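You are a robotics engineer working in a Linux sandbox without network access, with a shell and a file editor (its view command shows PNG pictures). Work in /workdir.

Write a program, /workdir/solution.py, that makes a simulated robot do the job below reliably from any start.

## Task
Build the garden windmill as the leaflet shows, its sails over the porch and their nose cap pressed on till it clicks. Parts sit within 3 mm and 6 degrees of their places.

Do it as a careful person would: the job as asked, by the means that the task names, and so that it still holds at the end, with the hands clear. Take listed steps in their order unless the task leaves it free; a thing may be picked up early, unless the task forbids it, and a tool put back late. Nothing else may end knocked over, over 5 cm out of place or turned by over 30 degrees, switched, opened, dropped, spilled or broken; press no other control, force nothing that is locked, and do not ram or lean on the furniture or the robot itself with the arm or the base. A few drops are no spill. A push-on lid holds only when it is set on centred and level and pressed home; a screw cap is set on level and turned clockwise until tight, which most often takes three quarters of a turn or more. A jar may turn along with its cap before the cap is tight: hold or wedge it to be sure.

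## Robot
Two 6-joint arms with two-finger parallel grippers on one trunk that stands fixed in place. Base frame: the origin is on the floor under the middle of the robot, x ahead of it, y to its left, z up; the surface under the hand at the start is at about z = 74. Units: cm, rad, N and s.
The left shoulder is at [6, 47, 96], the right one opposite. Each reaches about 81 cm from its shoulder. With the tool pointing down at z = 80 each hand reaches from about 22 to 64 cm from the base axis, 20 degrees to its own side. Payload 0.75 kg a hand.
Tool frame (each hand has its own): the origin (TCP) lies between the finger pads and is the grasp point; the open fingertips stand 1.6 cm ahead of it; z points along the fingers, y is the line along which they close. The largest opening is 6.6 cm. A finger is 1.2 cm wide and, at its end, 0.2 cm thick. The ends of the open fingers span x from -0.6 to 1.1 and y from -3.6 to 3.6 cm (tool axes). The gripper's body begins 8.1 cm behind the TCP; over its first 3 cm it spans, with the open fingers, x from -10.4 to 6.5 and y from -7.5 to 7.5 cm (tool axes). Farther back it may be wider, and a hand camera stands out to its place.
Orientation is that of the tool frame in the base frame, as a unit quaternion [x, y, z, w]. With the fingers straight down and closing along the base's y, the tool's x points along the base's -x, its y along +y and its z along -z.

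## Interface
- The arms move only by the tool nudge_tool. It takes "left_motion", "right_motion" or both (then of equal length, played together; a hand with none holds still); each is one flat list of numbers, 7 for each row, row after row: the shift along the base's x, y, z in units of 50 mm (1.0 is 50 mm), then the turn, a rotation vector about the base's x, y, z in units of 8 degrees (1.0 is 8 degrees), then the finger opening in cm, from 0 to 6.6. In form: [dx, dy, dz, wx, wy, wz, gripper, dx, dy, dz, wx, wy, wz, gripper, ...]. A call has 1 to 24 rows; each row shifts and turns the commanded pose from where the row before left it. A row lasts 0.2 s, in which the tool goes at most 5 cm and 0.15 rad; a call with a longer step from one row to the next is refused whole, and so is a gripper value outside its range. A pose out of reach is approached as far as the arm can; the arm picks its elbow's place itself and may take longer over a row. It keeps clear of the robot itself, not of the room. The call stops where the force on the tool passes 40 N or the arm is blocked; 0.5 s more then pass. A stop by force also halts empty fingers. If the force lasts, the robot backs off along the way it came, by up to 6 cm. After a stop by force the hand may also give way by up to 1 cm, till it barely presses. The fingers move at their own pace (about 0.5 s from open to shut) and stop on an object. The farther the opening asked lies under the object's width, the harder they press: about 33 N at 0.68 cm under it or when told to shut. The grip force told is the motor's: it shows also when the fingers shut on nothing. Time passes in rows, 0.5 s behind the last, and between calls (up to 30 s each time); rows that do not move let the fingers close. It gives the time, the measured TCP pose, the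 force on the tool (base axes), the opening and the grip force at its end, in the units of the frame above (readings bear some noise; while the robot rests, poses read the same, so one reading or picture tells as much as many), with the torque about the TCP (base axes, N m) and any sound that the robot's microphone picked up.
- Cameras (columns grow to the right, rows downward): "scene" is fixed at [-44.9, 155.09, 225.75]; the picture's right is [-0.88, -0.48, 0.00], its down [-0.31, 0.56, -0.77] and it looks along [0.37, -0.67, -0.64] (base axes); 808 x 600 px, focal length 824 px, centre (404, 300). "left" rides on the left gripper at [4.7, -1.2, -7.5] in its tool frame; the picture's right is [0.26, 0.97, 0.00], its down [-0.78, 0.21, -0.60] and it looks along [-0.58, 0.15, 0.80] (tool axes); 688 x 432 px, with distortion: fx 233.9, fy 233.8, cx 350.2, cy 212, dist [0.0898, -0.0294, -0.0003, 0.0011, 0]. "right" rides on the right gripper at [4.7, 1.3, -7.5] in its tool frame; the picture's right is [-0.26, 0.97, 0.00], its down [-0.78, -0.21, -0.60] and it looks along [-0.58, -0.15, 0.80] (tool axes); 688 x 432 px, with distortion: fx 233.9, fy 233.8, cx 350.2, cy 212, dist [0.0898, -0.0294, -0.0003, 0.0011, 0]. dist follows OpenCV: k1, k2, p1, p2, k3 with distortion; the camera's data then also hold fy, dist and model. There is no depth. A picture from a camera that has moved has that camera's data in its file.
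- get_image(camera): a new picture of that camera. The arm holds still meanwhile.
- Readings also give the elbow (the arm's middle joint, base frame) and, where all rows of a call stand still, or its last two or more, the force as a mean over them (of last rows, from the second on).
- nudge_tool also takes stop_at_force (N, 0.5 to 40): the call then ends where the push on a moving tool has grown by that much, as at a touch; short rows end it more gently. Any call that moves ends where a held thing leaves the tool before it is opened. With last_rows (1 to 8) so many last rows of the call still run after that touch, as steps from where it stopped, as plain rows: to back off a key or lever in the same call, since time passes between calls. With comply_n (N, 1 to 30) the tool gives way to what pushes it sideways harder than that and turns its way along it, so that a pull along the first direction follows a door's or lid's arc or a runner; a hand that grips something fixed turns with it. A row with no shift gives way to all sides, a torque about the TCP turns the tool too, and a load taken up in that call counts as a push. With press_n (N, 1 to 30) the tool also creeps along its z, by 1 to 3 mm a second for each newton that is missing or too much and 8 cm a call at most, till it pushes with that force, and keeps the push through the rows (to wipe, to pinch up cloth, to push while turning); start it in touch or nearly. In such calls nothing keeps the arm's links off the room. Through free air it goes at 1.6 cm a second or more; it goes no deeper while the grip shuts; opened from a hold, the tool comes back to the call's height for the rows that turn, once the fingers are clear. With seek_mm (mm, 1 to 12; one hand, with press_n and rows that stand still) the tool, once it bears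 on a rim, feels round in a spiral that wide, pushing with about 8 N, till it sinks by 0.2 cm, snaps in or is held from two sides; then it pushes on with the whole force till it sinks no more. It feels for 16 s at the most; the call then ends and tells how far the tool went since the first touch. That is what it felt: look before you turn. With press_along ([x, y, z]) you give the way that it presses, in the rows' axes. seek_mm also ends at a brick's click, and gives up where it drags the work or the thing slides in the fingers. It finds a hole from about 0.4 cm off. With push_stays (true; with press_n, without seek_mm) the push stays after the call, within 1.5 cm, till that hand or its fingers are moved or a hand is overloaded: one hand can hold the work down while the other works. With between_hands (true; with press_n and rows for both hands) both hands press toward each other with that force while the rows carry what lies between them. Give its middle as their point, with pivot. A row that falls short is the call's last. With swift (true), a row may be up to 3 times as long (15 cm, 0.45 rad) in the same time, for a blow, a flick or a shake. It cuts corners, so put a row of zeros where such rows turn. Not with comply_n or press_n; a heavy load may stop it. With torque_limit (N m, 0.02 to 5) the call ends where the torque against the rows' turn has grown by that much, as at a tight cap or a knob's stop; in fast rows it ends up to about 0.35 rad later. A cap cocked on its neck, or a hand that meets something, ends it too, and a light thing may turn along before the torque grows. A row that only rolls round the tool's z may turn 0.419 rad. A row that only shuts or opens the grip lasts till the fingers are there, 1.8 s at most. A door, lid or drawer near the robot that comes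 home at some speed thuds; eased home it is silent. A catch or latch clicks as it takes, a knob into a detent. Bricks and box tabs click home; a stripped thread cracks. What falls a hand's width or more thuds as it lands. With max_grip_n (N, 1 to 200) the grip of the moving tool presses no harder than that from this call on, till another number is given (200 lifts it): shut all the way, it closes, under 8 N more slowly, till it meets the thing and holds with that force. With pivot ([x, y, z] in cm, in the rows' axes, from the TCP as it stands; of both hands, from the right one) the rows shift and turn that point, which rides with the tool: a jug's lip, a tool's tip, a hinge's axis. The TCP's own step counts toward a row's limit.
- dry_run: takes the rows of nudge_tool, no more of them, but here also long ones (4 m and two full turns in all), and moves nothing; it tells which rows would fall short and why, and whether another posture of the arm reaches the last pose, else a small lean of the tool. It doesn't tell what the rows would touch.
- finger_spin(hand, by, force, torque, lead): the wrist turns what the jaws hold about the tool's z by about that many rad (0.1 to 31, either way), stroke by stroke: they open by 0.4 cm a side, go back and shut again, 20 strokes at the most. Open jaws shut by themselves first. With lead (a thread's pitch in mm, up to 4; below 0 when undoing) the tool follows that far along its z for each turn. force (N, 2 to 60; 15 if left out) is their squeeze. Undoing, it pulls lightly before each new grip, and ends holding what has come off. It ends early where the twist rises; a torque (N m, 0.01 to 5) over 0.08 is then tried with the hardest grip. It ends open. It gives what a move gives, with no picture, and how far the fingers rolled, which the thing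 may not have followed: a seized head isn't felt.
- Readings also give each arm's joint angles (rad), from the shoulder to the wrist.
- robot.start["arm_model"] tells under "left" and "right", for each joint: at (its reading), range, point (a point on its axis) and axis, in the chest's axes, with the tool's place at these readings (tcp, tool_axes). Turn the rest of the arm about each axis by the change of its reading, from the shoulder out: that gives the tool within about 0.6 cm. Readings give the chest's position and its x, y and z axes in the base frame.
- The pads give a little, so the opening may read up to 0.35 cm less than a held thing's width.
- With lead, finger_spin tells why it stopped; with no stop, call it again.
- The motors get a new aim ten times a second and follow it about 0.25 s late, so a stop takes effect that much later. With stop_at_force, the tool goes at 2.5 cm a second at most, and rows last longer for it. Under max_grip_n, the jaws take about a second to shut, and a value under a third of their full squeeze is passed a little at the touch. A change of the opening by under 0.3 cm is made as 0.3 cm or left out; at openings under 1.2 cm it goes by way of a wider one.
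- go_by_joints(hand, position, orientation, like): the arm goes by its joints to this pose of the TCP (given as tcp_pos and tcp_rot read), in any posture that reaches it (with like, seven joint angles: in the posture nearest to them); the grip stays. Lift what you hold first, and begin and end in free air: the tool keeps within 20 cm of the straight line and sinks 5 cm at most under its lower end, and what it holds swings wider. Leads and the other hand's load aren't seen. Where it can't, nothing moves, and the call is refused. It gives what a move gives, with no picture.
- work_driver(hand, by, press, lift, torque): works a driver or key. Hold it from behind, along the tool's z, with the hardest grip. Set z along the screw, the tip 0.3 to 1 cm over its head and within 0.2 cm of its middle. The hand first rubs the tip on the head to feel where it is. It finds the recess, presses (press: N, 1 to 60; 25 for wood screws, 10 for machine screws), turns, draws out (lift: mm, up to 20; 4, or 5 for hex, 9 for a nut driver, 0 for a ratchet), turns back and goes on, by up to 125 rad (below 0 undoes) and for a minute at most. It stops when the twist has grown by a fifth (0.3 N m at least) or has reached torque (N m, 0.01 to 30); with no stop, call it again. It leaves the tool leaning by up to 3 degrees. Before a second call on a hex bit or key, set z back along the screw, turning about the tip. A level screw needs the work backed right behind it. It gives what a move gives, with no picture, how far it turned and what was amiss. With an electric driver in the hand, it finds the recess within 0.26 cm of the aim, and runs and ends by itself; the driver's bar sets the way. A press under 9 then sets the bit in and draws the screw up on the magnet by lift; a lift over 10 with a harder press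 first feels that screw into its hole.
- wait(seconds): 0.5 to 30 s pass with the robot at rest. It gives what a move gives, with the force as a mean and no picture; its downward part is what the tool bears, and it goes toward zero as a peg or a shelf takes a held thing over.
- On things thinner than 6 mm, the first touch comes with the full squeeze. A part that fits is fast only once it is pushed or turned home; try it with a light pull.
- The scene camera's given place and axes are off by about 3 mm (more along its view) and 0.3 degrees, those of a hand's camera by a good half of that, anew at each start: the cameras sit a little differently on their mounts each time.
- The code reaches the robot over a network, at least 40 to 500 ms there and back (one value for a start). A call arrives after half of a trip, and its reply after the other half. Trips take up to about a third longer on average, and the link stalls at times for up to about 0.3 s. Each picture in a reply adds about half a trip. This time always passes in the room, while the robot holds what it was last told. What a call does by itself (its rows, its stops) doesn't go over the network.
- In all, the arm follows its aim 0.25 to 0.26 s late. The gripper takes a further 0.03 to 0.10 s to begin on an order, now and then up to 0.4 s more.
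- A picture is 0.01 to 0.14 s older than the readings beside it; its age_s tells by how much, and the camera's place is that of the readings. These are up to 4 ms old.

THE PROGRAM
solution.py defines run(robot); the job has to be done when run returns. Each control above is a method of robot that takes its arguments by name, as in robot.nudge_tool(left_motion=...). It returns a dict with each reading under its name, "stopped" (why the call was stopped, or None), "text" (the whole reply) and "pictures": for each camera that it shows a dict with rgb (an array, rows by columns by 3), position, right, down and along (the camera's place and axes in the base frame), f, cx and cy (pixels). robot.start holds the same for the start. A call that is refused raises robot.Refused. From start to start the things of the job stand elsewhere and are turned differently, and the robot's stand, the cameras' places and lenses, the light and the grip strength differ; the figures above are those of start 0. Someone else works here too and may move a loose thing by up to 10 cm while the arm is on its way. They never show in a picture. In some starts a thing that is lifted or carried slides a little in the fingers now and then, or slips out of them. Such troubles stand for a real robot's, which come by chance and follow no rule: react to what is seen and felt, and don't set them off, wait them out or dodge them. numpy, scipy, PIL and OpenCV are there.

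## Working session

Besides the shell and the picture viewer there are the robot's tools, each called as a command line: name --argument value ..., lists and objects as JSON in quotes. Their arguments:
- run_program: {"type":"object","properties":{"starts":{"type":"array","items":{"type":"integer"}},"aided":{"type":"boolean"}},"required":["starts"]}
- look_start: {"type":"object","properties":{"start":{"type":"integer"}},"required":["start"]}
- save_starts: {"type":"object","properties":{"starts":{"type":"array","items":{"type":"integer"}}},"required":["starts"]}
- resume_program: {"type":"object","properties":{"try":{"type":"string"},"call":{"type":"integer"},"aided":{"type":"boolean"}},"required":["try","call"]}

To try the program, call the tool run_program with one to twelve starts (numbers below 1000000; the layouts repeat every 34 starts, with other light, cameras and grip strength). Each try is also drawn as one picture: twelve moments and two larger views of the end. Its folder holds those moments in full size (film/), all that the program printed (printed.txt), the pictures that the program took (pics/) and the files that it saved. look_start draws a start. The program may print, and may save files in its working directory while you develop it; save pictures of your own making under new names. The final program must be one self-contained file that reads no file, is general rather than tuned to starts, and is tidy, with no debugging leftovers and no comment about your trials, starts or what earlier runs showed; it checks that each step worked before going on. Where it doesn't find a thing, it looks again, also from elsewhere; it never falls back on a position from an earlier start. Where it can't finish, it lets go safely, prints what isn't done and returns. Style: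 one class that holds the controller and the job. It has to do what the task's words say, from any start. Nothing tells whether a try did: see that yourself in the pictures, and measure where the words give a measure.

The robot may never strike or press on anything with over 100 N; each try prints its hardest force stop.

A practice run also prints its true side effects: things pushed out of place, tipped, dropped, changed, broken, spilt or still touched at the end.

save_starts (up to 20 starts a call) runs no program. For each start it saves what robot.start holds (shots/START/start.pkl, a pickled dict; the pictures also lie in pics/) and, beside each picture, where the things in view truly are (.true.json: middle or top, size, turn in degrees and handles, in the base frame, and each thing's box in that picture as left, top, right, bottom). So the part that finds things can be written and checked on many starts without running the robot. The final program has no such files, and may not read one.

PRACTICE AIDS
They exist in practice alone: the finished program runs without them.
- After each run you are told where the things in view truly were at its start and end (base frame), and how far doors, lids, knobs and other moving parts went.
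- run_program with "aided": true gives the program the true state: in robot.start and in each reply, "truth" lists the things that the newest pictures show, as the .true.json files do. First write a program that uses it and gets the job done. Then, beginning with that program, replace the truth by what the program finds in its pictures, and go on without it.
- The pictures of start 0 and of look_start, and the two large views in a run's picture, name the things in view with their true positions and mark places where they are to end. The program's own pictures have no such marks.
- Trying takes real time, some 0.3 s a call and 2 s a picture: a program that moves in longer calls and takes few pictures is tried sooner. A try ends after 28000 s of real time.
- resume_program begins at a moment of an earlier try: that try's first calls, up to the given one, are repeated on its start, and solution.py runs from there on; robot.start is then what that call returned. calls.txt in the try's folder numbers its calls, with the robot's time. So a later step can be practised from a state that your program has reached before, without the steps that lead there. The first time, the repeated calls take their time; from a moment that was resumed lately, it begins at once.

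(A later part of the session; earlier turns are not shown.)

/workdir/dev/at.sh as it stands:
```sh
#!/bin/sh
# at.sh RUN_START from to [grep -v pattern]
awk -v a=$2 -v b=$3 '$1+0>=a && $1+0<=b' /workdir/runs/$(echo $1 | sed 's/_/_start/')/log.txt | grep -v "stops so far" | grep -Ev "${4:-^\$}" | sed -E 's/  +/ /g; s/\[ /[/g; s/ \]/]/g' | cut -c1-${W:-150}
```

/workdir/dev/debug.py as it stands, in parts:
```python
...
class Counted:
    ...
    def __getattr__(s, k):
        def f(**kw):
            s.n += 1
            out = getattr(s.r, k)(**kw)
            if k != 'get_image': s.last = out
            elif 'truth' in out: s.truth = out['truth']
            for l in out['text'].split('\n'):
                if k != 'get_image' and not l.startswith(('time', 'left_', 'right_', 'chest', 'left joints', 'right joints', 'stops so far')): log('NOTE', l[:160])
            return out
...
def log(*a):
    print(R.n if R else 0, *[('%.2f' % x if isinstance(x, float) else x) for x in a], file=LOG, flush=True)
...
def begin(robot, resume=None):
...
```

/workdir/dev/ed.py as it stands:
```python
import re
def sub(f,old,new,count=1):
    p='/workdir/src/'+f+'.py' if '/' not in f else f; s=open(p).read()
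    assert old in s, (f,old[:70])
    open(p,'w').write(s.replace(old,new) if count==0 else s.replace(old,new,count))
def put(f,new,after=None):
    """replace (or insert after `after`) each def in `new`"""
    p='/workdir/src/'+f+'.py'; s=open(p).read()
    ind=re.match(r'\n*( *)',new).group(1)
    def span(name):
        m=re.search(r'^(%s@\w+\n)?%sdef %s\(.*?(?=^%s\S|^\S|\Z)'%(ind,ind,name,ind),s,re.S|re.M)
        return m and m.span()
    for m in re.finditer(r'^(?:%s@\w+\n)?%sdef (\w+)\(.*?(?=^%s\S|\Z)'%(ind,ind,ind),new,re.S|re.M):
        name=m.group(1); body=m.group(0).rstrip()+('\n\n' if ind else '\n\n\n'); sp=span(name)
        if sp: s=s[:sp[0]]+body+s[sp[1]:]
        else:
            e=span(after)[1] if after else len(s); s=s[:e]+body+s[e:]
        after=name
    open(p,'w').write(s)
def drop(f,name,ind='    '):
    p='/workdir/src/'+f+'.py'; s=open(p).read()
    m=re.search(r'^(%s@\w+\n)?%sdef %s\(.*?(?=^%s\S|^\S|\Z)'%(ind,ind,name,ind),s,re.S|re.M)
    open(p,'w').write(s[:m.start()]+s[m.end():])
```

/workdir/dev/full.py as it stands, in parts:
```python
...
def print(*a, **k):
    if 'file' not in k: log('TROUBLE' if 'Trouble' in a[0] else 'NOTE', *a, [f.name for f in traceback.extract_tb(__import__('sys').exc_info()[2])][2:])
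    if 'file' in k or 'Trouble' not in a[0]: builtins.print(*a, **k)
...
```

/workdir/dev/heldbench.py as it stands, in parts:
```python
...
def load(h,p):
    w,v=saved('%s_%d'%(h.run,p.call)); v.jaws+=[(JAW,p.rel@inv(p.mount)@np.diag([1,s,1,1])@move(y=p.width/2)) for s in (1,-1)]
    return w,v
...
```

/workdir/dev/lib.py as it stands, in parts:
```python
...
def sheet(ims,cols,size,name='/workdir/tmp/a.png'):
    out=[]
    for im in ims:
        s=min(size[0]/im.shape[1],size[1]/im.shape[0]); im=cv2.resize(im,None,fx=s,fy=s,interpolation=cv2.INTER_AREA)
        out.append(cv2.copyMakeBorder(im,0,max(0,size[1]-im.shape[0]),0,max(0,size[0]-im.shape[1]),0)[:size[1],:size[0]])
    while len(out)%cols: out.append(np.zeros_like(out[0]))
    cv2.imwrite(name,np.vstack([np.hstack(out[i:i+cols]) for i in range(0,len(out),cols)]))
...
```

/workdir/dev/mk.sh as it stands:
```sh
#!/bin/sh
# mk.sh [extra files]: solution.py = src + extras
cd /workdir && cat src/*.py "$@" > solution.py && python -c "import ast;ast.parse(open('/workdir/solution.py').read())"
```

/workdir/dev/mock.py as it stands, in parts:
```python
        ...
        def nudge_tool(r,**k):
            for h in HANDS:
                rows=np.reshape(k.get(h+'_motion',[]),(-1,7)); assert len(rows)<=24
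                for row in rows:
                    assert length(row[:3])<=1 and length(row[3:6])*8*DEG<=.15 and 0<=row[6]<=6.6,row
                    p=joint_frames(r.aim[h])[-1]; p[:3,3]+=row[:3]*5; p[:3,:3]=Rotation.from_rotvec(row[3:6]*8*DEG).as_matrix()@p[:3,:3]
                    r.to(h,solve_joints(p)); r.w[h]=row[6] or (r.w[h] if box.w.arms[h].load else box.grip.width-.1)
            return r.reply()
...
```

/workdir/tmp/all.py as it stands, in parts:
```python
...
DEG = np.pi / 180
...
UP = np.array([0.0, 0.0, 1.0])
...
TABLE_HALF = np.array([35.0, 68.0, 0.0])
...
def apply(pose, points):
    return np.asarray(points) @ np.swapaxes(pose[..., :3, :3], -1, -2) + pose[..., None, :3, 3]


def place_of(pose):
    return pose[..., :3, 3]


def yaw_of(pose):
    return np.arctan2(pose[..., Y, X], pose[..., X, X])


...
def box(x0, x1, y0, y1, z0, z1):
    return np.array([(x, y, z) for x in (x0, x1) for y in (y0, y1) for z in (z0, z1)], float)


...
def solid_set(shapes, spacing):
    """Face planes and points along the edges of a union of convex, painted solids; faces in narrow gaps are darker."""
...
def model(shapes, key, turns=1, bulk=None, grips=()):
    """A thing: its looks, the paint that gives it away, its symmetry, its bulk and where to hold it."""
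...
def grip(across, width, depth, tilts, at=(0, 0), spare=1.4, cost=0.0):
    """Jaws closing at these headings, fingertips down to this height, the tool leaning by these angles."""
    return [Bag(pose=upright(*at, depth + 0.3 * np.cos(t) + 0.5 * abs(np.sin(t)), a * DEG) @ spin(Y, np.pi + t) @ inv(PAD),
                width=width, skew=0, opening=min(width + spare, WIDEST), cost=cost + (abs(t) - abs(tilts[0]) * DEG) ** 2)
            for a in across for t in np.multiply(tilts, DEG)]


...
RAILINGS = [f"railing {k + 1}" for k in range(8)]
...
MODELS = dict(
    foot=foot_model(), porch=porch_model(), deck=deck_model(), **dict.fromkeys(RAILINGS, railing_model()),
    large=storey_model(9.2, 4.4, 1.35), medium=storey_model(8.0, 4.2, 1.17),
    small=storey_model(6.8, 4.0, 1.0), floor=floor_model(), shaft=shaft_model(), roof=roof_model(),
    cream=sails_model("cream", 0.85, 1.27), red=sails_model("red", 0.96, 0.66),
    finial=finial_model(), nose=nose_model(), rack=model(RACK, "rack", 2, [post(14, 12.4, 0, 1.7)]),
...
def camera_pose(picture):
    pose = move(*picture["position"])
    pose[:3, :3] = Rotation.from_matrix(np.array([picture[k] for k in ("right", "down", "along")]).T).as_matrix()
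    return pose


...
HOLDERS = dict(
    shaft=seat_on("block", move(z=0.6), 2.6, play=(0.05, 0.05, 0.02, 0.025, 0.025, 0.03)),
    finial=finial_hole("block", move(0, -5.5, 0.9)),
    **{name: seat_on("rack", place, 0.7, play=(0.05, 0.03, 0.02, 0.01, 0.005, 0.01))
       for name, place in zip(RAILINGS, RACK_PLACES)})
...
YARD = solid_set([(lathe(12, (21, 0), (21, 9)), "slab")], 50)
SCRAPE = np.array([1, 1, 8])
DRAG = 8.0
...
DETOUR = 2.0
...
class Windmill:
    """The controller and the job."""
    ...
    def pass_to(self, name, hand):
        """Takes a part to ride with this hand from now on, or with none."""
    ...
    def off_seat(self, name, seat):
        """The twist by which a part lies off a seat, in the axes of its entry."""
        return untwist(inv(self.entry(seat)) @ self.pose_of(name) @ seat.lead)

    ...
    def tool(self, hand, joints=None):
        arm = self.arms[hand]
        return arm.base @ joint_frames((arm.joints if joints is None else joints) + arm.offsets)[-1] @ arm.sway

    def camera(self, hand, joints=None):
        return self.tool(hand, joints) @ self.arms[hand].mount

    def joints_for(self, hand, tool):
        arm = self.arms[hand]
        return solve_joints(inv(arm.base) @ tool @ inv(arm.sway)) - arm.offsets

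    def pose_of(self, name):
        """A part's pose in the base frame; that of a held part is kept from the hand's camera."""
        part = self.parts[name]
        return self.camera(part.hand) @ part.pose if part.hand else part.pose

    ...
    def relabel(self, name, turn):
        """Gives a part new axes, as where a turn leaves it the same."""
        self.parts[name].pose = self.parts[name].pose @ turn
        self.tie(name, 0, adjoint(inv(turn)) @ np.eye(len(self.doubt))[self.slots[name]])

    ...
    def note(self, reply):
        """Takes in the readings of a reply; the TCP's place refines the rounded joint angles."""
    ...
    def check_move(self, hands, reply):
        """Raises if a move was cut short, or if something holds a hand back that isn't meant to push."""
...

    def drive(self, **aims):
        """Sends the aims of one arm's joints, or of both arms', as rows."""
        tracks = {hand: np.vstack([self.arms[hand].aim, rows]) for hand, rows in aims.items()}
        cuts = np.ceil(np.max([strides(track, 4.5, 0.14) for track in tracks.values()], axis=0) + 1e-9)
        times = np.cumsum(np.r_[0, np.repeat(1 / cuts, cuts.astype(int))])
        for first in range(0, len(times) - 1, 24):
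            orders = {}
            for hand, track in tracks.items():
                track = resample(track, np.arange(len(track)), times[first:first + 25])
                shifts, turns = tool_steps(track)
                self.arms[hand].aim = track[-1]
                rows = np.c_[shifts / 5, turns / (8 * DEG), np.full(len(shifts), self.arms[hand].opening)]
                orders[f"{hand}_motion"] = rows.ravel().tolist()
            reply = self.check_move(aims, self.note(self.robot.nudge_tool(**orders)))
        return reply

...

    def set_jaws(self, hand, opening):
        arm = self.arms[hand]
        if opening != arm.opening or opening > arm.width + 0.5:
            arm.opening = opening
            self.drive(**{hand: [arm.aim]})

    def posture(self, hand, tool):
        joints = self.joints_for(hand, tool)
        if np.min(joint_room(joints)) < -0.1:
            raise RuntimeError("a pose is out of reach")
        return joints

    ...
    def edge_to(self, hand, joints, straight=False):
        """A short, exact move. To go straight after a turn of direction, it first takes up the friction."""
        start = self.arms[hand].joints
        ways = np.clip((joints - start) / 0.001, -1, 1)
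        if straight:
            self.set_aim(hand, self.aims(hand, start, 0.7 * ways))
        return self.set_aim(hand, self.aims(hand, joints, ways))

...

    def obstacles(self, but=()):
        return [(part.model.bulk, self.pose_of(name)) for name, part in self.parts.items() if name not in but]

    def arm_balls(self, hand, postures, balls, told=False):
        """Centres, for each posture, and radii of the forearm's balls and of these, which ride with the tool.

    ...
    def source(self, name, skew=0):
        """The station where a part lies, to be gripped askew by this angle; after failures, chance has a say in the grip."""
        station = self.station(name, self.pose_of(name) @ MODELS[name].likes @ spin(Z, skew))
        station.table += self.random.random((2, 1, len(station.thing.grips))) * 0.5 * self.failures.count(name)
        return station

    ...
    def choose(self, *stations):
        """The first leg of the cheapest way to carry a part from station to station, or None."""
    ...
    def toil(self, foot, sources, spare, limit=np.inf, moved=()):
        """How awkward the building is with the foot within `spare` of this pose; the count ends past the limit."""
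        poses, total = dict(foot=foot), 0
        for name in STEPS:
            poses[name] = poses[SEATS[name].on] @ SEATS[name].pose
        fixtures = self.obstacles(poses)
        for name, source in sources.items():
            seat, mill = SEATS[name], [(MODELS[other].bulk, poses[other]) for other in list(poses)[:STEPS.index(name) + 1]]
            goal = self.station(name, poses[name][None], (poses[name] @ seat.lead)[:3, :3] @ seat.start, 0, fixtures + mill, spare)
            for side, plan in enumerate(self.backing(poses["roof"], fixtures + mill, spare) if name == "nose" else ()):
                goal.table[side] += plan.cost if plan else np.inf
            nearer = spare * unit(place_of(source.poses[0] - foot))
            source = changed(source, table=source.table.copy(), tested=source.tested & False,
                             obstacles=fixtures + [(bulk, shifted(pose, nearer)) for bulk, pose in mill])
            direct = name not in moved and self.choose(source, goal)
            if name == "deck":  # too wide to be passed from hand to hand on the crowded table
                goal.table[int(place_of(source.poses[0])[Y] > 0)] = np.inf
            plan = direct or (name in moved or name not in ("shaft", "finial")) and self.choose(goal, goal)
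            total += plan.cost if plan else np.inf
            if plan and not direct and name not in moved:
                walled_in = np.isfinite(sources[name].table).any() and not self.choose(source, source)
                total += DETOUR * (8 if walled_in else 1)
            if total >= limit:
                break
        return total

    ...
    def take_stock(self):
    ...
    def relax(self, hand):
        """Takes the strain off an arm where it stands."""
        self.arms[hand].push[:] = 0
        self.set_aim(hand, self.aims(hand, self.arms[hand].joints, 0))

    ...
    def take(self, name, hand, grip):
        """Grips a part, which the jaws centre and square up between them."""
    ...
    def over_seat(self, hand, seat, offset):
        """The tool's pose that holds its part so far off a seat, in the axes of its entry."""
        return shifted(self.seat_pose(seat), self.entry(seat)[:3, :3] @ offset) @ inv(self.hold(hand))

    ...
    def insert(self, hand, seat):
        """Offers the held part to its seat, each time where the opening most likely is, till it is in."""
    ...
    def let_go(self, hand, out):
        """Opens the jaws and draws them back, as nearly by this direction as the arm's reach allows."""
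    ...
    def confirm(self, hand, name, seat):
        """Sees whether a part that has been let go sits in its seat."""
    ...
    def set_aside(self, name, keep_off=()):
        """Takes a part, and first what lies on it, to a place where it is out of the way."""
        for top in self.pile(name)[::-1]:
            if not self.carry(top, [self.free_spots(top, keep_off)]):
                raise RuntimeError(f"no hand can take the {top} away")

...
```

View /workdir/tmp/a.png

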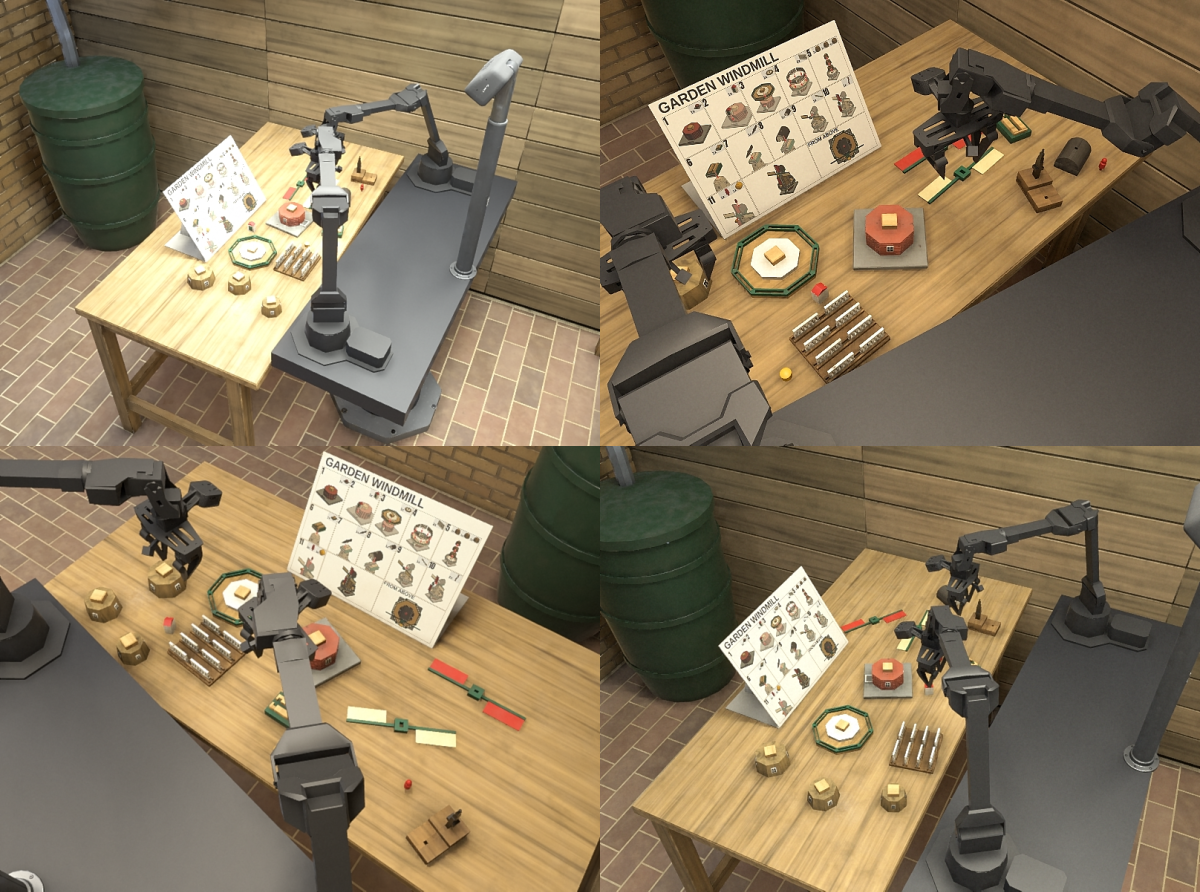

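```bash
cd /workdir && grep -n "def find_table" -A28 src/d_vision.py; grep -n TABLE_HALF src/*.py; cat > tmp/q.py <<'E'
exec(open('/workdir/dev/lib.py').read())
L=pickle.load(open('/workdir/tmp/layouts.pkl','rb'))
for d in sorted(glob.glob('/workdir/runs/0[34]*_start*'),key=lambda d:int(d.split('start')[1])%34):
    fs=sorted(glob.glob(d+'/state*.pkl'))
    if fs and int(d.split('/')[-1][:3])>=36:
        T=pickle.load(open(fs[0],'rb'))[1]['table']; s=int(d.split('start')[1])
        if T is not None: print(s%34,d[-11:],place_of(T)[:2],round(yaw_of(T)/DEG,1))
E
python tmp/q.py
```

```text
34:def find_table(views):
35-    """The pose of the table top: that at which wood gives way to something else all along its rim."""
36-    grid = np.stack(np.meshgrid(np.arange(0.0, 120), np.arange(-100.0, 101), [TABLE]), -1)[:, :, 0]
37-    wood, seen = 0, np.float32(0.01)
38-    for view in views:
39-        pixels = project(view, apply(inv(view.pose), grid))
40-        wood, seen = wood + lookup(np.sqrt(view.wood) * view.free, pixels), seen + lookup(view.free, pixels)
41-    wood = np.where(seen > 1, wood / seen, np.nan)
42-    rim = np.array([(x, y, 0) for t in np.linspace(-0.97, 0.97, 40) for side in (1, -1) for x, y in ((side, t), (t, side))])
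43-    best = np.array([58.0, 0, 0])
44-    for step in (1.5, 0.4):
45-        stances = best + step * np.mgrid[-12:13, -18:19, -15:16].reshape(3, -1).T * (1, 1, DEG)
46-        inner, outer = (lookup(wood, (apply(standing(stances), rim * TABLE_HALF + by * np.trunc(rim)) - grid[0, 0])[..., :2])
47-                        for by in (-step - 0.3, step + 0.3))
48-        best = stances[np.nansum(inner - outer, 1).argmax()]
49-    return standing(best)
50-
51-
52-def ahead(points):
53-    """Whether points lie where the table roughly is."""
54-    return (points[..., X] > 19) & (points[..., X] < 88) & (np.abs(points[..., Y]) < 68)
55-
56-
57-def lookup(image, pixels):
58-    flat = np.clip(pixels, -9, 9999).astype(np.float32).reshape(len(pixels), -1, 2)
59-    return cv2.remap(image, flat, None, cv2.INTER_LINEAR).reshape(pixels.shape[:-1] + image.shape[2:])
60-
61-
62-def blank_out(view, mask, corners, margin):
src/a_geom.py:20:TABLE_HALF = np.array([35.0, 68.0, 0.0])
src/d_vision.py:46:        inner, outer = (lookup(wood, (apply(standing(stances), rim * TABLE_HALF + by * np.trunc(rim)) - grid[0, 0])[..., :2])
src/e_belief.py:363:        return (np.abs(apply(inv(self.table), points)) < TABLE_HALF - margin)[..., :2].all(-1)
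0 38_start102 [57.2  0.4] 3.4
1 038_start69 [61.   0.4] 13.5Traceback (most recent call last):
  File "/workdir/tmp/q.py", line 6, in <module>
    T=pickle.load(open(fs[0],'rb'))[1]['table']; s=int(d.split('start')[1])
      ~~~~~~~~~~~~~~~~~~~~~~~~~~~~~~~~^^^^^^^^^
KeyError: 'table'
```

```bash
cd /workdir && sed -i "s/\[1\]\['table'\]/[1].get('table')/" tmp/q.py && python tmp/q.py | awk '{printf "%s | ", $0} NR%3==0 {print ""}'; python - <<'E'
exec(open('/workdir/dev/lib.py').read())
L=pickle.load(open('/workdir/tmp/layouts.pkl','rb'))
ims=[]
for s in (0,27):
    p=pickle.load(open(f'/workdir/shots/{s}/start.pkl','rb'))['pictures']['scene']; im=p['rgb'][...,::-1].copy(); C=camera_pose(p); T=L[s][1]
    def px(P):
        q=apply(inv(C)@T,np.array(P,float)); return (q[:,:2]/q[:,2:]*p['f']+[p['cx'],p['cy']]).round().astype(np.int32)
    cv2.polylines(im,[px([(-35,-68,0),(35,-68,0),(35,68,0),(-35,68,0)])],True,(255,0,0))
    for y,c in ((-70,(0,255,0)),(-80,(0,0,255))): cv2.polylines(im,[px([(-130,y,-74),(100,y,-74)])],False,c)
    ims.append(im)
sheet(ims,2,(700,520))
E
```

```text
0 38_start102 [57.2  0.4] 3.4 | 1 038_start69 [61.   0.4] 13.5 | 2 038_start70 [58.   4.1] 11.6 | 
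3 038_start71 [ 62.1 -15.4] -9.0 | 4 040_start72 [58.4 -3.8] -4.1 | 5 040_start73 [56.9  5.2] 10.1 | 
6 040_start74 [ 63.2 -10.9] -14.6 | 7 040_start75 [53.9  3. ] 3.7 | 8 040_start76 [63.6  3.4] 0.0 | 
9 040_start77 [55.7  4.5] 13.5 | 10 040_start78 [ 55.  -14.6] -10.1 | 11 040_start79 [ 59.5 -15.8] -8.3 | 
12 040_start80 [59.5  0. ] 10.1 | 13 040_start81 [55.7 -4.1] -6.8 | 14 037_start48 [61.4 -7.1] -10.9 | 
14 041_start82 [61.4 -7.5] -10.9 | 15 037_start49 [56.5 -0.8] -4.9 | 15 041_start83 [56.9 -0.8] -4.9 | 
16 037_start50 [59.5 -9.8] -11.2 | 16 041_start84 [59.5 -9.8] -11.2 | 17 041_start85 [60.2 -6.8] -1.9 | 
17 037_start51 [60.2 -6.4] -1.9 | 18 037_start52 [59.9 -2.3] 11.6 | 18 041_start86 [59.9 -1.9] 11.3 | 
19 041_start87 [55.7 12. ] 10.9 | 19 037_start53 [55.7 12. ] 11.3 | 20 041_start88 [53.5  1.1] 4.5 | 
20 037_start54 [53.9  1.1] 4.5 | 21 037_start55 [55.4 -4.9] 6.0 | 21 041_start89 [56.1 -4.9] 6.0 | 
22 041_start90 [ 63.3 -11.6] -13.1 | 22 037_start56 [ 62.9 -11.3] -13.1 | 23 037_start57 [54.2  1.1] 1.2 | 
23 041_start91 [54.2  1.5] 1.1 | 24 037_start58 [ 60.2 -12.4] 10.5 | 24 041_start92 [ 60.2 -12.4] 10.9 | 
25 037_start59 [64.  -4.5] 9.4 | 25 041_start93 [64.  -4.5] 9.4 | 26 038_start60 [62.1  2.2] 6.8 | 
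27 038_start61 [61.4 -3.4] 3.0 | 28 038_start62 [56.5 -5.3] 1.2 | 29 038_start63 [ 61.7 -12.4] -1.5 | 
30 040_start98 [ 56.9 -13.1] -11.6 | 30 038_start64 [ 56.5 -13.1] -11.3 | 31 038_start65 [59.1 -6. ] -1.9 | 
32 038_start66 [58.4  4.5] 8.2 | 33 038_start67 [58.  -0.4] 11.3 | 33 40_start101 [58.  0.] 11.3 | 
```

View /workdir/tmp/a.png

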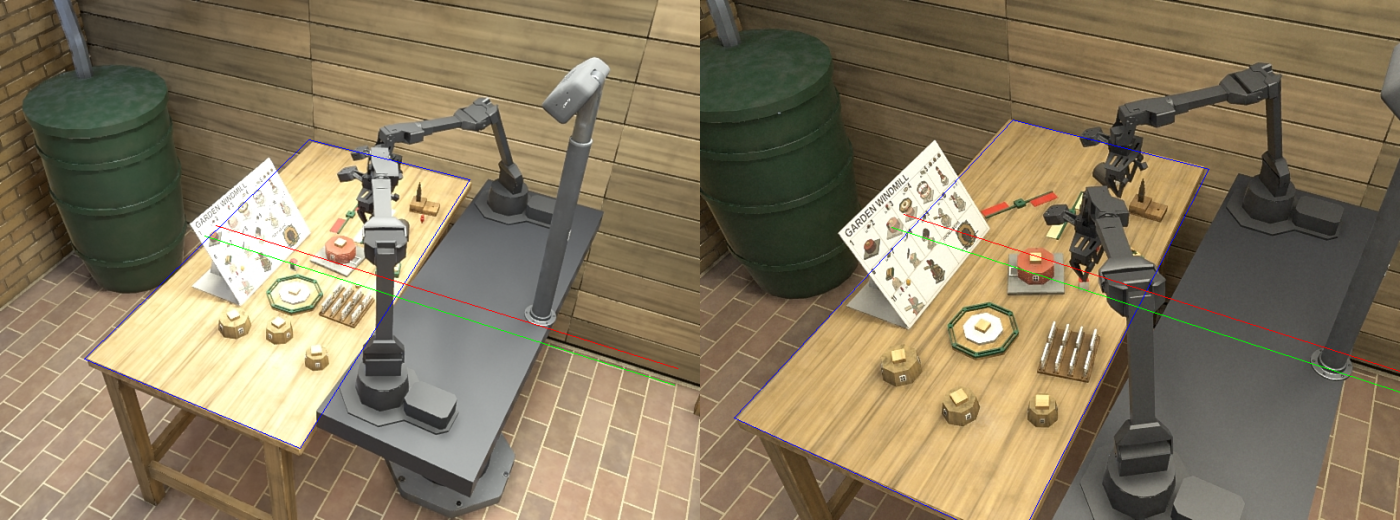

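```bash
cd /workdir && python - <<'E'
import sys; sys.path.insert(0,'dev')
from ed import *
sub('e_belief','''SCRAPE = np''','''SHED_WALL = solid_set([(box(-99, 99, -99, -TABLE_HALF[Y] - 4, 0, 99), "rack")], 99)
SCRAPE = np''')
put('g_plan','''
    def obstacles(self, but=()):
        wall = [] if self.table is None else [(SHED_WALL, self.table)]
        return [(part.model.bulk, self.pose_of(name)) for name, part in self.parts.items() if name not in but] + wall
''')
sub('g_plan','''            plan = direct or (name in moved or name not in ("shaft", "finial")) and self.choose(goal, goal)
            total += plan.cost if plan else np.inf
            if plan and not direct and name not in moved:
                walled_in = np.isfinite(sources[name].table).any() and not self.choose(source, source)
                total += DETOUR * (8 if walled_in else 1)
''','''            plan = direct or self.choose(goal, goal)
            total += plan.cost if plan else np.inf
            if plan and not direct and name not in moved:
                walled_in = np.isfinite(sources[name].table).any() and not self.choose(source, source)
                total += DETOUR * (20 if name in HOLDERS.keys() - RAILINGS else 8 if walled_in else 1)
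''')
sub('f_motion','''    def drive(self, **aims):
        """Sends the aims of one arm's joints, or of both arms', as rows."""''','''    def drive(self, **aims):
        """Sends the aims of one arm's joints, or of both arms', as rows."""''')
put('f_motion','''
    def ease_open(self, hand, opening):
        """Slackens the grip before the jaws part, so that what they hold can settle and doesn't spring away."""
        for self.arms[hand].opening, force in ((0, 2), (opening, 200)):
            rows = [0, 0, 0, 0, 0, 0, self.arms[hand].opening] * 3
            self.check_move([hand], self.note(self.robot.nudge_tool(max_grip_n=force, **{f"{hand}_motion": rows})))
''',after='set_jaws')
E
grep -n "finial" runs/041_start86/log.txt | head -20; grep -n "==== finial" runs/041_start8[345]/log.txt; ls dev/*.py
```

```text
18:29 site [50.16 -5.23 -1.31] [array([ 36.  , -10.  ,  -1.31]), array([ 36.  , -10.  ,  -1.75])] ['porch', 'finial'] 25.58
34:53 plan finial to block skew 0.00 right -2.92 1.40 -0.00
52:83 left finial False [-0.  0. -0. -0.  0.  0.]
55:88 review finial -2
56:88 TROUBLE Trouble with the foot: the finial does not sit right. ['place_foot', 'set_aside', 'carry', 'deliver', 'confirm']
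59:92 review finial -2
197:258 NOTE Not done: railing 5, railing 2, railing 6, railing 1, railing 7, railing 8, large, medium, small, floor, shaft, roof, cream, red, nose, finial. []
runs/041_start83/log.txt:818:1141 ===== finial cpu 193
runs/041_start84/log.txt:933:1356 ===== finial cpu 207
runs/041_start85/log.txt:658:959 ===== finial cpu 135
dev/ba.py
dev/base.py
dev/debug.py
dev/det.py
dev/dims.py
dev/ed.py
dev/edges.py
dev/fing.py
dev/force2.py
dev/full.py
dev/heldbench.py
dev/heldset.py
dev/heldshow.py
dev/kerr.py
dev/kreg.py
dev/lib.py
dev/map.py
dev/mock.py
dev/mont.py
dev/o1.py
dev/offs.py
dev/paint.py
dev/plan0.py
dev/plan1.py
dev/plan2.py
dev/plan3.py
dev/q2.py
dev/q3.py
dev/q4.py
dev/qual.py
dev/refit.py
dev/restbench.py
dev/shapes.py
dev/show.py
dev/stiff.py
dev/ups.py
dev/vcore.py
dev/zoom.py
```

```bash
cd /workdir && python - <<'E'
import sys; sys.path.insert(0,'dev')
from ed import *
sub('g_plan','20 if name in HOLDERS.keys() - RAILINGS else','20 if name in ("shaft", "finial") else')
E
W=150 dev/at.sh 041_86 53 88; grep -n "plan finial" runs/038_start67/log.txt; awk '$1>=70 && $1<=80 {print $1,$4,$35,$36,$37,$38,$39,$40}' runs/041_start86/edge.txt
```

```text
53 look right cre:59 roo:70 flo:43 nos:69 red:40 por:59
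53 left porch True [0.12 -0.06 0.03 -0.01 -0. 0.]
53 plan finial to block skew 0.00 right -2.92 1.40 -0.00
55 look right foo:50 rac:38 dec:56 cre:80 med:74 rai4:36 flo:30 rai6:46 rai8:47 rai3:50 rai5:47 rai7:43 fin:45
59 look right dec:59 rac:40 rai8:45 fin:43 foo:53 cre:65
59 at grip [-0.03 -0.05 0.05 0. -0. -0.]
62 look right foo:38 cre:79 dec:58 flo:27 red:47 fin:37
62 held 1.24 [-0.01 0.01 -0.1 0.01 -0. 0.]
64 look right blo:68 sha:45 fin:31
68 look right blo:71 sha:50 fin:34
68 hover [0. 0. 1.35] [-0.09 -0.07 1.23 -0. -0. 0.] [0.01 0.05 0.02]
71 look right blo:68 sha:48 fin:34
71 hover [0. 0. 1.35] [-0.08 0.03 1.23 -0. -0. 0.] [-0.01 0.07 0.02]
74 look right blo:66 sha:46 fin:33
74 hover [0. 0. 1.35] [-0.04 -0.02 1.28 -0. -0. 0.] [-0.01 0.11 0.]
75 lower [-0.06 0.01 0.95 -0. -0. -0.] [0. -0. 0.]
76 lower [-0.01 0.13 0.56 -0. 0. 0.] [0. -0. 0.]
77 lower [0.09 0.18 0.15 0. -0. -0.] [0. -0. 0.]
78 look right blo:46 sha:46 fin:38
83 look right blo:20 sha:39 roo:49 fin:6
83 left finial False [-0. 0. -0. -0. 0. 0.]
85 look right blo:32 sha:49 roo:49 fin:3
88 look right blo:10 flo:63 por:38 nos:55 fin:5
88 review finial -2
88 TROUBLE Trouble with the foot: the finial does not sit right. ['place_foot', 'set_aside', 'carry', 'deliver', 'confirm']
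18:26 plan finial to block skew 0.00 right -2.83 1.40 0.17
70 poise 2.00000 0.00000 2.60000 0.04000 0.15000 -0.03000
72 poise -1.90000 -0.60000 -4.40000 -0.01000 -0.14000 0.02000
73 poise 2.70000 -0.20000 2.60000 0.03000 0.16000 -0.01000
75 lower 3.10000 -0.20000 2.70000 0.00000 0.16000 0.00000
76 lower -5.20000 -0.60000 2.90000 -0.04000 0.14000 -0.01000
77 lower 3.20000 -0.70000 2.60000 -0.07000 0.16000 0.05000
```

```bash
cd /workdir && python - <<'E'
import sys; sys.path.insert(0,'dev')
from ed import *
sub('h_job','''        arm = self.arms[hand]
        if arm.load:
            self.pass_to(arm.load, None)
        self.relax(hand)
        self.set_jaws(hand, arm.grip.opening)
''','''        arm = self.arms[hand]
        springy = arm.load == "finial"
        if arm.load:
            self.pass_to(arm.load, None)
        self.relax(hand)
        if springy:
            self.ease_open(hand, arm.grip.opening)
        self.set_jaws(hand, arm.grip.opening)
''')
E
cat > dev/x_release.py <<'E'
def run(robot):
    w = begin(robot); ease = Windmill.ease_open
    try:
        w.take_stock(); w.set_aside('finial'); seat = HOLDERS['finial']
        for k in range(20):
            eased = k < 10
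            Windmill.ease_open = ease if eased else (lambda *a: None)
            src = w.source('finial'); plan = w.choose(src, src); hand = plan.hand
            w.relabel('finial', MODELS['finial'].likes[plan.start])
            w.take('finial', hand, plan.grip); seat = w.arms[hand].origin
            w.edge_to(hand, w.posture(hand, w.over_seat(hand, seat, np.r_[0, 0, 0.7])), True)
            a = w.random.uniform(0, 6.3); d = 0.25 * np.array([np.cos(a), np.sin(a)])
            w.edge_to(hand, w.posture(hand, w.over_seat(hand, seat, np.r_[d, 0.1 if k % 2 else -0.1])), True)
            log('EXP before', eased, w.off_seat('finial', seat), R.last[hand + '_wrist_force'], w.arms[hand].width)
            w.arms[hand].origin = None
            w.let_go(hand, UP); w.confirm(hand, 'finial', seat)
            log('EXP ok', eased)
    except Exception as e: log('FAIL', e, traceback.format_exc()[-900:])
E
sed -i "s/if k != 'get_image': s.last = out/if 'max_grip_n' in kw: log('grip', kw['max_grip_n'], *[out[h + x] for h in HANDS for x in ('_grip_width', '_gripper_force')])\n            &/" dev/debug.py; dev/mk.sh dev/debug.py dev/x_release.py
```

```text
(no output)
```

run_program --starts '[86,52,67,101]'

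```text
start 86: the program ran to its end; ended at 123 s after 75 calls; force stops 0; side effects: mill finial on the floor; picture: runs/042_start86/film.png
truly, at the start (base frame, cm): windmill foot middle [50.2, -5.1, 77.6], turned -75.0 degrees; porch middle [36.6, -15.6, 75.9], turned -87.0 degrees; stage deck middle [55.2, 14.8, 75.6], turned -80.0 degrees; white railing middle [27.4, 15.4, 76.6], turned -93.0 degrees; white railing middle [27.0, 8.4, 76.6], turned -93.0 degrees; white railing middle [30.8, 15.2, 76.6], turned -93.0 degrees; white railing middle [30.4, 8.2, 76.6], turned -93.0 degrees; white railing middle [34.2, 15.0, 76.6], turned -93.0 degrees; white railing middle [33.8, 8.0, 76.6], turned -93.0 degrees; white railing middle [37.6, 14.8, 76.6], turned -93.0 degrees; white railing middle [37.2, 7.8, 76.6], turned -93.0 degrees; large thatched storey middle [59.6, 35.3, 76.9], turned 153.0 degrees; medium thatched storey middle [36.6, 31.6, 76.8], turned 106.0 degrees; small thatched storey middle [26.8, 28.0, 76.7], turned 95.0 degrees; green cap floor middle [36.4, -27.1, 75.3], turned 167.0 degrees; windshaft middle [52.9, -49.4, 80.0], turned -96.0 degrees
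truly, at the end (base frame, cm): windmill foot middle [50.2, -5.1, 77.6], turned -75.0 degrees; porch middle [36.6, -15.6, 75.9], turned -87.0 degrees; stage deck middle [55.2, 14.8, 75.6], turned -80.0 degrees; white railing middle [27.4, 15.4, 76.6], turned -93.0 degrees; white railing middle [27.0, 8.4, 76.6], turned -93.0 degrees; white railing middle [30.8, 15.2, 76.6], turned -93.0 degrees; white railing middle [30.4, 8.2, 76.6], turned -93.0 degrees; white railing middle [34.2, 15.0, 76.6], turned -93.0 degrees; white railing middle [33.8, 8.0, 76.6], turned -93.0 degrees; white railing middle [37.6, 14.8, 76.6], turned -93.0 degrees; white railing middle [37.2, 7.8, 76.6], turned -93.0 degrees; large thatched storey middle [59.6, 35.3, 76.9], turned 153.0 degrees; medium thatched storey middle [36.6, 31.6, 76.8], turned 106.0 degrees; small thatched storey middle [26.8, 28.0, 76.7], turned 95.0 degrees; green cap floor middle [36.4, -27.1, 75.3], turned 167.0 degrees; windshaft middle [63.4, -54.3, 80.1], turned 42.0 degrees

start 52: the program ran to its end; ended at 158 s after 100 calls; force stops 0; side effects: none; picture: runs/042_start52/film.png
truly, at the start (base frame, cm): windmill foot middle [50.2, -5.1, 77.6], turned -75.0 degrees; porch middle [36.6, -15.6, 75.9], turned -87.0 degrees; stage deck middle [55.2, 14.8, 75.6], turned -80.0 degrees; white railing middle [27.4, 15.4, 76.6], turned -93.0 degrees; white railing middle [27.0, 8.4, 76.6], turned -93.0 degrees; white railing middle [30.8, 15.2, 76.6], turned -93.0 degrees; white railing middle [30.4, 8.2, 76.6], turned -93.0 degrees; white railing middle [34.2, 15.0, 76.6], turned -93.0 degrees; white railing middle [33.8, 8.0, 76.6], turned -93.0 degrees; white railing middle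 [37.6, 14.8, 76.6], turned -93.0 degrees; white railing middle [37.2, 7.8, 76.6], turned -93.0 degrees; large thatched storey middle [59.6, 35.3, 76.9], turned 153.0 degrees; medium thatched storey middle [36.6, 31.6, 76.8], turned 106.0 degrees; small thatched storey middle [26.8, 28.0, 76.7], turned 95.0 degrees; green cap floor middle [36.4, -27.1, 75.3], turned 167.0 degrees; windshaft middle [52.9, -49.4, 80.0], turned -96.0 degrees
truly, at the end (base frame, cm): windmill foot middle [50.2, -5.1, 77.6], turned -75.0 degrees; porch middle [36.6, -15.6, 75.9], turned -87.0 degrees; stage deck middle [55.2, 14.8, 75.6], turned -80.0 degrees; white railing middle [27.4, 15.4, 76.6], turned -93.0 degrees; white railing middle [27.0, 8.4, 76.6], turned -93.0 degrees; white railing middle [30.8, 15.2, 76.6], turned -93.0 degrees; white railing middle [30.4, 8.2, 76.6], turned -93.0 degrees; white railing middle [34.2, 15.0, 76.6], turned -93.0 degrees; white railing middle [33.8, 8.0, 76.6], turned -93.0 degrees; white railing middle [37.6, 14.8, 76.6], turned -93.0 degrees; white railing middle [37.2, 7.8, 76.6], turned -93.0 degrees; large thatched storey middle [59.6, 35.3, 76.9], turned 153.0 degrees; medium thatched storey middle [36.6, 31.6, 76.8], turned 106.0 degrees; small thatched storey middle [26.8, 28.0, 76.7], turned 95.0 degrees; green cap floor middle [36.4, -27.1, 75.3], turned 167.0 degrees; windshaft middle [53.5, -49.3, 80.0], turned -97.0 degrees

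start 67: the program ran to its end; ended at 416 s after 303 calls; force stops 0; side effects: mill finial on the floor; picture: runs/042_start67/film.png
truly, at the start (base frame, cm): windmill foot middle [48.9, -1.4, 77.6], turned -71.0 degrees; porch middle [31.1, -1.9, 75.9], turned 40.0 degrees; stage deck middle [55.5, 20.1, 75.6], turned -171.0 degrees; white railing middle [23.5, 19.0, 76.6], turned -89.0 degrees; white railing middle [23.7, 12.0, 76.6], turned -89.0 degrees; white railing middle [26.9, 19.0, 76.6], turned -89.0 degrees; white railing middle [27.1, 12.0, 76.6], turned -89.0 degrees; white railing middle [30.3, 19.1, 76.6], turned -89.0 degrees; white railing middle [30.5, 12.1, 76.6], turned -89.0 degrees; white railing middle [33.7, 19.2, 76.6], turned -89.0 degrees; white railing middle [33.9, 12.2, 76.6], turned -89.0 degrees; large thatched storey middle [48.4, 40.4, 76.9], turned 39.0 degrees; medium thatched storey middle [36.2, 35.9, 76.8], turned -71.0 degrees; small thatched storey middle [25.0, 38.8, 76.7], turned 95.0 degrees; green cap floor middle [34.9, -20.0, 75.3], turned -169.0 degrees; windshaft middle [42.6, -43.7, 80.0], turned -48.0 degrees
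truly, at the end (base frame, cm): windmill foot middle [48.9, -1.4, 77.6], turned -71.0 degrees; porch middle [31.1, -1.9, 75.9], turned 40.0 degrees; stage deck middle [55.5, 20.1, 75.6], turned -171.0 degrees; white railing middle [23.5, 19.0, 76.6], turned -89.0 degrees; white railing middle [23.7, 12.0, 76.6], turned -89.0 degrees; white railing middle [26.9, 19.0, 76.6], turned -89.0 degrees; white railing middle [27.1, 12.0, 76.6], turned -89.0 degrees; white railing middle [30.3, 19.1, 76.6], turned -89.0 degrees; white railing middle [30.5, 12.1, 76.6], turned -89.0 degrees; white railing middle [33.7, 19.2, 76.6], turned -89.0 degrees; white railing middle [33.9, 12.2, 76.6], turned -89.0 degrees; large thatched storey middle [48.4, 40.4, 76.9], turned 39.0 degrees; medium thatched storey middle [36.2, 35.9, 76.8], turned -71.0 degrees; small thatched storey middle [25.0, 38.8, 76.7], turned 95.0 degrees; green cap floor middle [34.9, -20.0, 75.3], turned -169.0 degrees; windshaft middle [44.0, -43.4, 80.1], turned -41.0 degrees

start 101: the program ran to its end; ended at 114 s after 60 calls; force stops 0; side effects: none; picture: runs/042_start101/film.png
truly, at the start (base frame, cm): windmill foot middle [48.9, -1.4, 77.6], turned -71.0 degrees; porch middle [31.1, -1.9, 75.9], turned 40.0 degrees; stage deck middle [55.5, 20.1, 75.6], turned -171.0 degrees; white railing middle [23.5, 19.0, 76.6], turned -89.0 degrees; white railing middle [23.7, 12.0, 76.6], turned -89.0 degrees; white railing middle [26.9, 19.0, 76.6], turned -89.0 degrees; white railing middle [27.1, 12.0, 76.6], turned -89.0 degrees; white railing middle [30.3, 19.1, 76.6], turned -89.0 degrees; white railing middle [30.5, 12.1, 76.6], turned -89.0 degrees; white railing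 middle [33.7, 19.2, 76.6], turned -89.0 degrees; white railing middle [33.9, 12.2, 76.6], turned -89.0 degrees; large thatched storey middle [48.4, 40.4, 76.9], turned 39.0 degrees; medium thatched storey middle [36.2, 35.9, 76.8], turned -71.0 degrees; small thatched storey middle [25.0, 38.8, 76.7], turned 95.0 degrees; green cap floor middle [34.9, -20.0, 75.3], turned -169.0 degrees; windshaft middle [42.6, -43.7, 80.0], turned -48.0 degrees
truly, at the end (base frame, cm): windmill foot middle [48.9, -1.4, 77.6], turned -71.0 degrees; porch middle [31.1, -1.9, 75.9], turned 40.0 degrees; stage deck middle [55.5, 20.1, 75.6], turned -171.0 degrees; white railing middle [23.5, 19.0, 76.6], turned -89.0 degrees; white railing middle [23.7, 12.0, 76.6], turned -89.0 degrees; white railing middle [26.9, 19.0, 76.6], turned -89.0 degrees; white railing middle [27.1, 12.0, 76.6], turned -89.0 degrees; white railing middle [30.3, 19.1, 76.6], turned -89.0 degrees; white railing middle [30.5, 12.1, 76.6], turned -89.0 degrees; white railing middle [33.7, 19.2, 76.6], turned -89.0 degrees; white railing middle [33.9, 12.2, 76.6], turned -89.0 degrees; large thatched storey middle [48.4, 40.4, 76.9], turned 39.0 degrees; medium thatched storey middle [36.2, 35.9, 76.8], turned -71.0 degrees; small thatched storey middle [25.0, 38.8, 76.7], turned 95.0 degrees; green cap floor middle [34.9, -20.0, 75.3], turned -169.0 degrees; windshaft middle [42.0, -43.6, 80.0], turned -48.0 degrees
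```

```bash
cd /workdir && for s in 86 52 67 101; do echo == $s; grep -E "EXP|grip |left fin|FAIL|NOTE|lower|Error" runs/042_start$s/log.txt | cut -c1-140; done
```

```text
== 86
33 at grip [-0.01  0.03  0.03  0.   -0.   -0.01]
43 lower [ 0.    0.1   0.96  0.    0.   -0.  ] [0. 0. 0.]
44 lower [-0.01 -0.06  0.56  0.    0.   -0.  ] [0. 0. 0.]
45 lower [ 0.01 -0.12  0.16  0.   -0.    0.  ] [0. 0. 0.]
48 grip 2 6.60 0.00 1.33 4.10
49 grip 200 6.60 0.10 2.83 0.00
52 left finial True [-0.05 -0.01 -0.05  0.04  0.02  0.  ]
59 at grip [-0.08 -0.09 -0.02  0.01  0.    0.01]
64 EXP before True [-0.04 -0.1   0.01  0.01  0.01  0.01] [3.1, 0.3, 5.9] 1.24
66 grip 2 6.60 0.20 1.33 4.10
67 grip 200 6.60 0.10 2.83 0.10
70 left finial False [ 0. -0.  0. -0. -0. -0.]
74 NOTE heard: thud, thud
75 FAIL the finial does not sit right Traceback (most recent call last):
    raise RuntimeError(f"the {name} does not sit right")
RuntimeError: the finial does not sit right
== 52
33 at grip [ 0.05 -0.04  0.05  0.    0.    0.  ]
43 lower [ 0.01  0.02  0.88  0.   -0.   -0.  ] [0. 0. 0.]
44 lower [ 0.08 -0.    0.59 -0.   -0.    0.  ] [0. 0. 0.]
45 lower [ 0.1   0.03  0.25  0.   -0.   -0.  ] [0. 0. 0.]
48 grip 2 6.60 0.00 1.36 3.00
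49 grip 200 6.60 0.00 2.76 0.10
52 left finial True [ 0.03  0.01 -0.07 -0.02 -0.02  0.  ]
58 at grip [-0.03 -0.08  0.09  0.01  0.   -0.  ]
63 EXP before True [ 0.21 -0.14 -0.    0.   -0.    0.  ] [-8.8, 1.0, 4.8] 1.25
65 grip 2 6.60 0.10 1.33 3.20
66 grip 200 6.60 0.00 2.83 0.10
69 left finial True [ 0.06 -0.1   0.01  0.   -0.01 -0.  ]
69 EXP ok True
76 at grip [ 0.08 -0.06  0.12  0.01  0.    0.  ]
81 EXP before True [ 0.33 -0.16  0.13 -0.   -0.   -0.01] [-8.7, -0.7, 3.2] 1.26
83 grip 2 6.60 0.00 1.36 2.90
84 grip 200 6.60 0.00 2.76 0.00
87 left finial False [-0.  0.  0.  0.  0.  0.]
92 EXP ok True
98 at grip [ 0.24  0.09  0.2  -0.    0.02  0.  ]
100 at grip [-0.48 -0.1  -0.38  0.   -0.01  0.  ]
100 FAIL the jaws did not get round the finial Traceback (most recent call last):
    raise RuntimeError(f"the jaws did not get round the {name}")
RuntimeError: the jaws did not get round the finial
== 67
33 at grip [ 0.04  0.04  0.06 -0.    0.    0.01]
44 lower [ 0.    0.03  0.97  0.   -0.    0.  ] [-0.  0.  0.]
45 lower [ 0.09 -0.03  0.57 -0.   -0.   -0.  ] [-0.  0.  0.]
46 lower [ 0.1   0.04  0.23  0.   -0.   -0.  ] [-0.  0.  0.]
49 grip 2 6.60 0.10 1.33 3.10
50 grip 200 6.60 0.10 2.83 0.20
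53 left finial True [ 0.06  0.   -0.06  0.02 -0.02 -0.01]
60 at grip [-0.03 -0.03  0.08 -0.01  0.01  0.01]
65 EXP before True [-0.33  0.21  0.03  0.01  0.    0.  ] [-7.8, -1.9, 4.9] 1.24
67 grip 2 6.60 0.10 1.33 4.00
68 grip 200 6.60 0.00 2.82 0.00
71 left finial True [-0.03  0.01 -0.01 -0.01 -0.02  0.  ]
71 EXP ok True
78 at grip [ 0.08  0.03  0.03 -0.01 -0.    0.  ]
83 EXP before True [ 0.17  0.11  0.15 -0.01 -0.01  0.  ] [2.4, -1.5, 2.9] 1.24
85 grip 2 6.60 0.00 1.33 3.70
86 grip 200 6.60 0.20 2.83 0.00
89 left finial True [-0.03  0.02 -0.01  0.   -0.01 -0.  ]
89 EXP ok True
95 at grip [-0.    0.08 -0.02 -0.    0.01 -0.01]
100 EXP before True [ 0.36 -0.05  0.03 -0.   -0.01  0.01] [-7.3, -1.0, 5.6] 1.24
102 grip 2 6.60 0.00 1.33 3.20
103 grip 200 6.60 0.10 2.83 0.10
106 left finial True [ 0.07 -0.04 -0.01  0.02  0.03 -0.  ]
106 EXP ok True
113 at grip [ 0.03  0.07 -0.   -0.    0.01  0.  ]
118 EXP before True [-0.02 -0.05  0.23 -0.   -0.   -0.  ] [2.6, 0.6, 3.2] 1.26
120 grip 2 6.60 0.00 1.35 3.80
121 grip 200 6.60 0.10 2.75 0.10
124 left finial True [-0.12  0.09  0.02 -0.    0.02  0.01]
124 EXP ok True
130 at grip [ 0.04 -0.01 -0.02 -0.    0.   -0.01]
135 EXP before True [-0.36 -0.08  0.01 -0.    0.01  0.  ] [-6.0, -0.4, 6.8] 1.24
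137 grip 2 6.60 0.00 1.33 3.70
138 grip 200 6.60 0.00 2.83 0.10
141 left finial True [-0.06  0.02  0.03 -0.01 -0.03 -0.  ]
141 EXP ok True
147 at grip [-0.04 -0.01  0.12  0.    0.01  0.  ]
152 EXP before True [-0.35  0.05  0.2   0.    0.    0.01] [-6.3, 0.4, 3.9] 1.24
154 grip 2 6.60 0.10 1.33 3.30
155 grip 200 6.60 0.00 2.83 0.10
158 left finial True [ 0.02  0.02 -0.05  0.01  0.02  0.  ]
158 EXP ok True
164 at grip [ 0.04  0.    0.1  -0.01  0.01  0.  ]
169 EXP before True [-0.29  0.24 -0.01 -0.    0.01  0.01] [-2.9, 1.7, 3.9] 1.24
171 grip 2 6.60 0.00 1.33 3.50
172 grip 200 6.60 0.10 2.83 0.00
175 left finial True [-0.05  0.02 -0.01 -0.    0.    0.  ]
175 EXP ok True
181 at grip [-0.01  0.15 -0.03 -0.01 -0.   -0.01]
186 EXP before True [-0.13 -0.16  0.14  0.    0.   -0.  ] [2.7, -0.4, 4.7] 1.24
188 grip 2 6.60 0.00 1.32 3.90
189 grip 200 6.60 0.20 2.82 0.00
192 left finial True [ 0.08 -0.01  0.05  0.01 -0.01  0.  ]
192 EXP ok True
198 at grip [-0.04  0.08  0.01 -0.01  0.    0.  ]
203 EXP before True [ 0.03  0.09  0.01  0.    0.   -0.  ] [2.9, 0.5, 5.0] 1.24
205 grip 2 6.60 0.10 1.33 3.00
206 grip 200 6.60 0.00 2.83 0.00
209 left finial True [ 0.05 -0.    0.02 -0.01 -0.01 -0.  ]
209 EXP ok True
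215 at grip [-0.02 -0.06 -0.02  0.01  0.    0.  ]
220 EXP before True [ 0.09  0.03  0.19 -0.    0.01  0.  ] [2.9, 1.8, 4.0] 1.24
222 grip 2 6.60 0.10 1.33 3.80
223 grip 200 6.60 0.00 2.83 0.00
226 left finial True [-0.03 -0.01 -0.05 -0.02  0.04  0.01]
226 EXP ok True
233 at grip [-0.02  0.09 -0.02 -0.    0.01 -0.01]
238 EXP before False [-0.08  0.27  0.    0.    0.    0.01] [-5.9, 2.0, 4.2] 1.26
243 left finial True [-0.02  0.05 -0.01 -0.   -0.02  0.  ]
243 EXP ok False
251 at grip [ 0.01  0.08 -0.   -0.    0.02 -0.  ]
256 EXP before False [ 0.06  0.01  0.15  0.    0.01 -0.  ] [3.0, 0.2, 3.3] 1.26
261 left finial True [ 0.06 -0.03  0.03  0.03 -0.01 -0.01]
261 EXP ok False
267 at grip [ 0.01  0.06  0.04 -0.01 -0.   -0.  ]
272 EXP before False [-0.3   0.18  0.02  0.    0.01  0.  ] [-7.1, 0.2, 5.0] 1.24
277 left finial True [-0.07  0.02  0.02 -0.01 -0.03 -0.  ]
277 EXP ok False
284 at grip [-0.01  0.01 -0.03 -0.    0.01  0.  ]
289 EXP before False [-0.07  0.13  0.16 -0.   -0.    0.  ] [1.7, 0.0, 2.9] 1.26
294 left finial True [ 0.1  -0.12 -0.01  0.05  0.04  0.  ]
294 EXP ok False
302 at grip [ 0.04  0.01  0.01  0.   -0.   -0.  ]
303 NOTE heard: thud
303 FAIL the jaws missed the finial Traceback (most recent call last):
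    raise RuntimeError(f"the jaws missed the {name}")
RuntimeError: the jaws missed the finial
== 101
33 at grip [ 0.22  0.05  0.03 -0.    0.    0.  ]
47 lower [ 0.1   0.17  0.91  0.   -0.   -0.  ] [0. 0. 0.]
48 lower [ 0.07  0.16  0.47  0.01 -0.   -0.  ] [0. 0. 0.]
49 lower [ 0.08  0.14  0.19 -0.   -0.    0.  ] [0. 0. 0.]
52 grip 2 6.59 0.20 1.33 4.10
53 grip 200 6.59 0.10 2.83 0.00
53 NOTE heard: thud
56 left finial False [ 0.  0.  0. -0. -0.  0.]
60 FAIL the finial does not sit right Traceback (most recent call last):
    raise RuntimeError(f"the {name} does not sit right")
RuntimeError: the finial does not sit right
```

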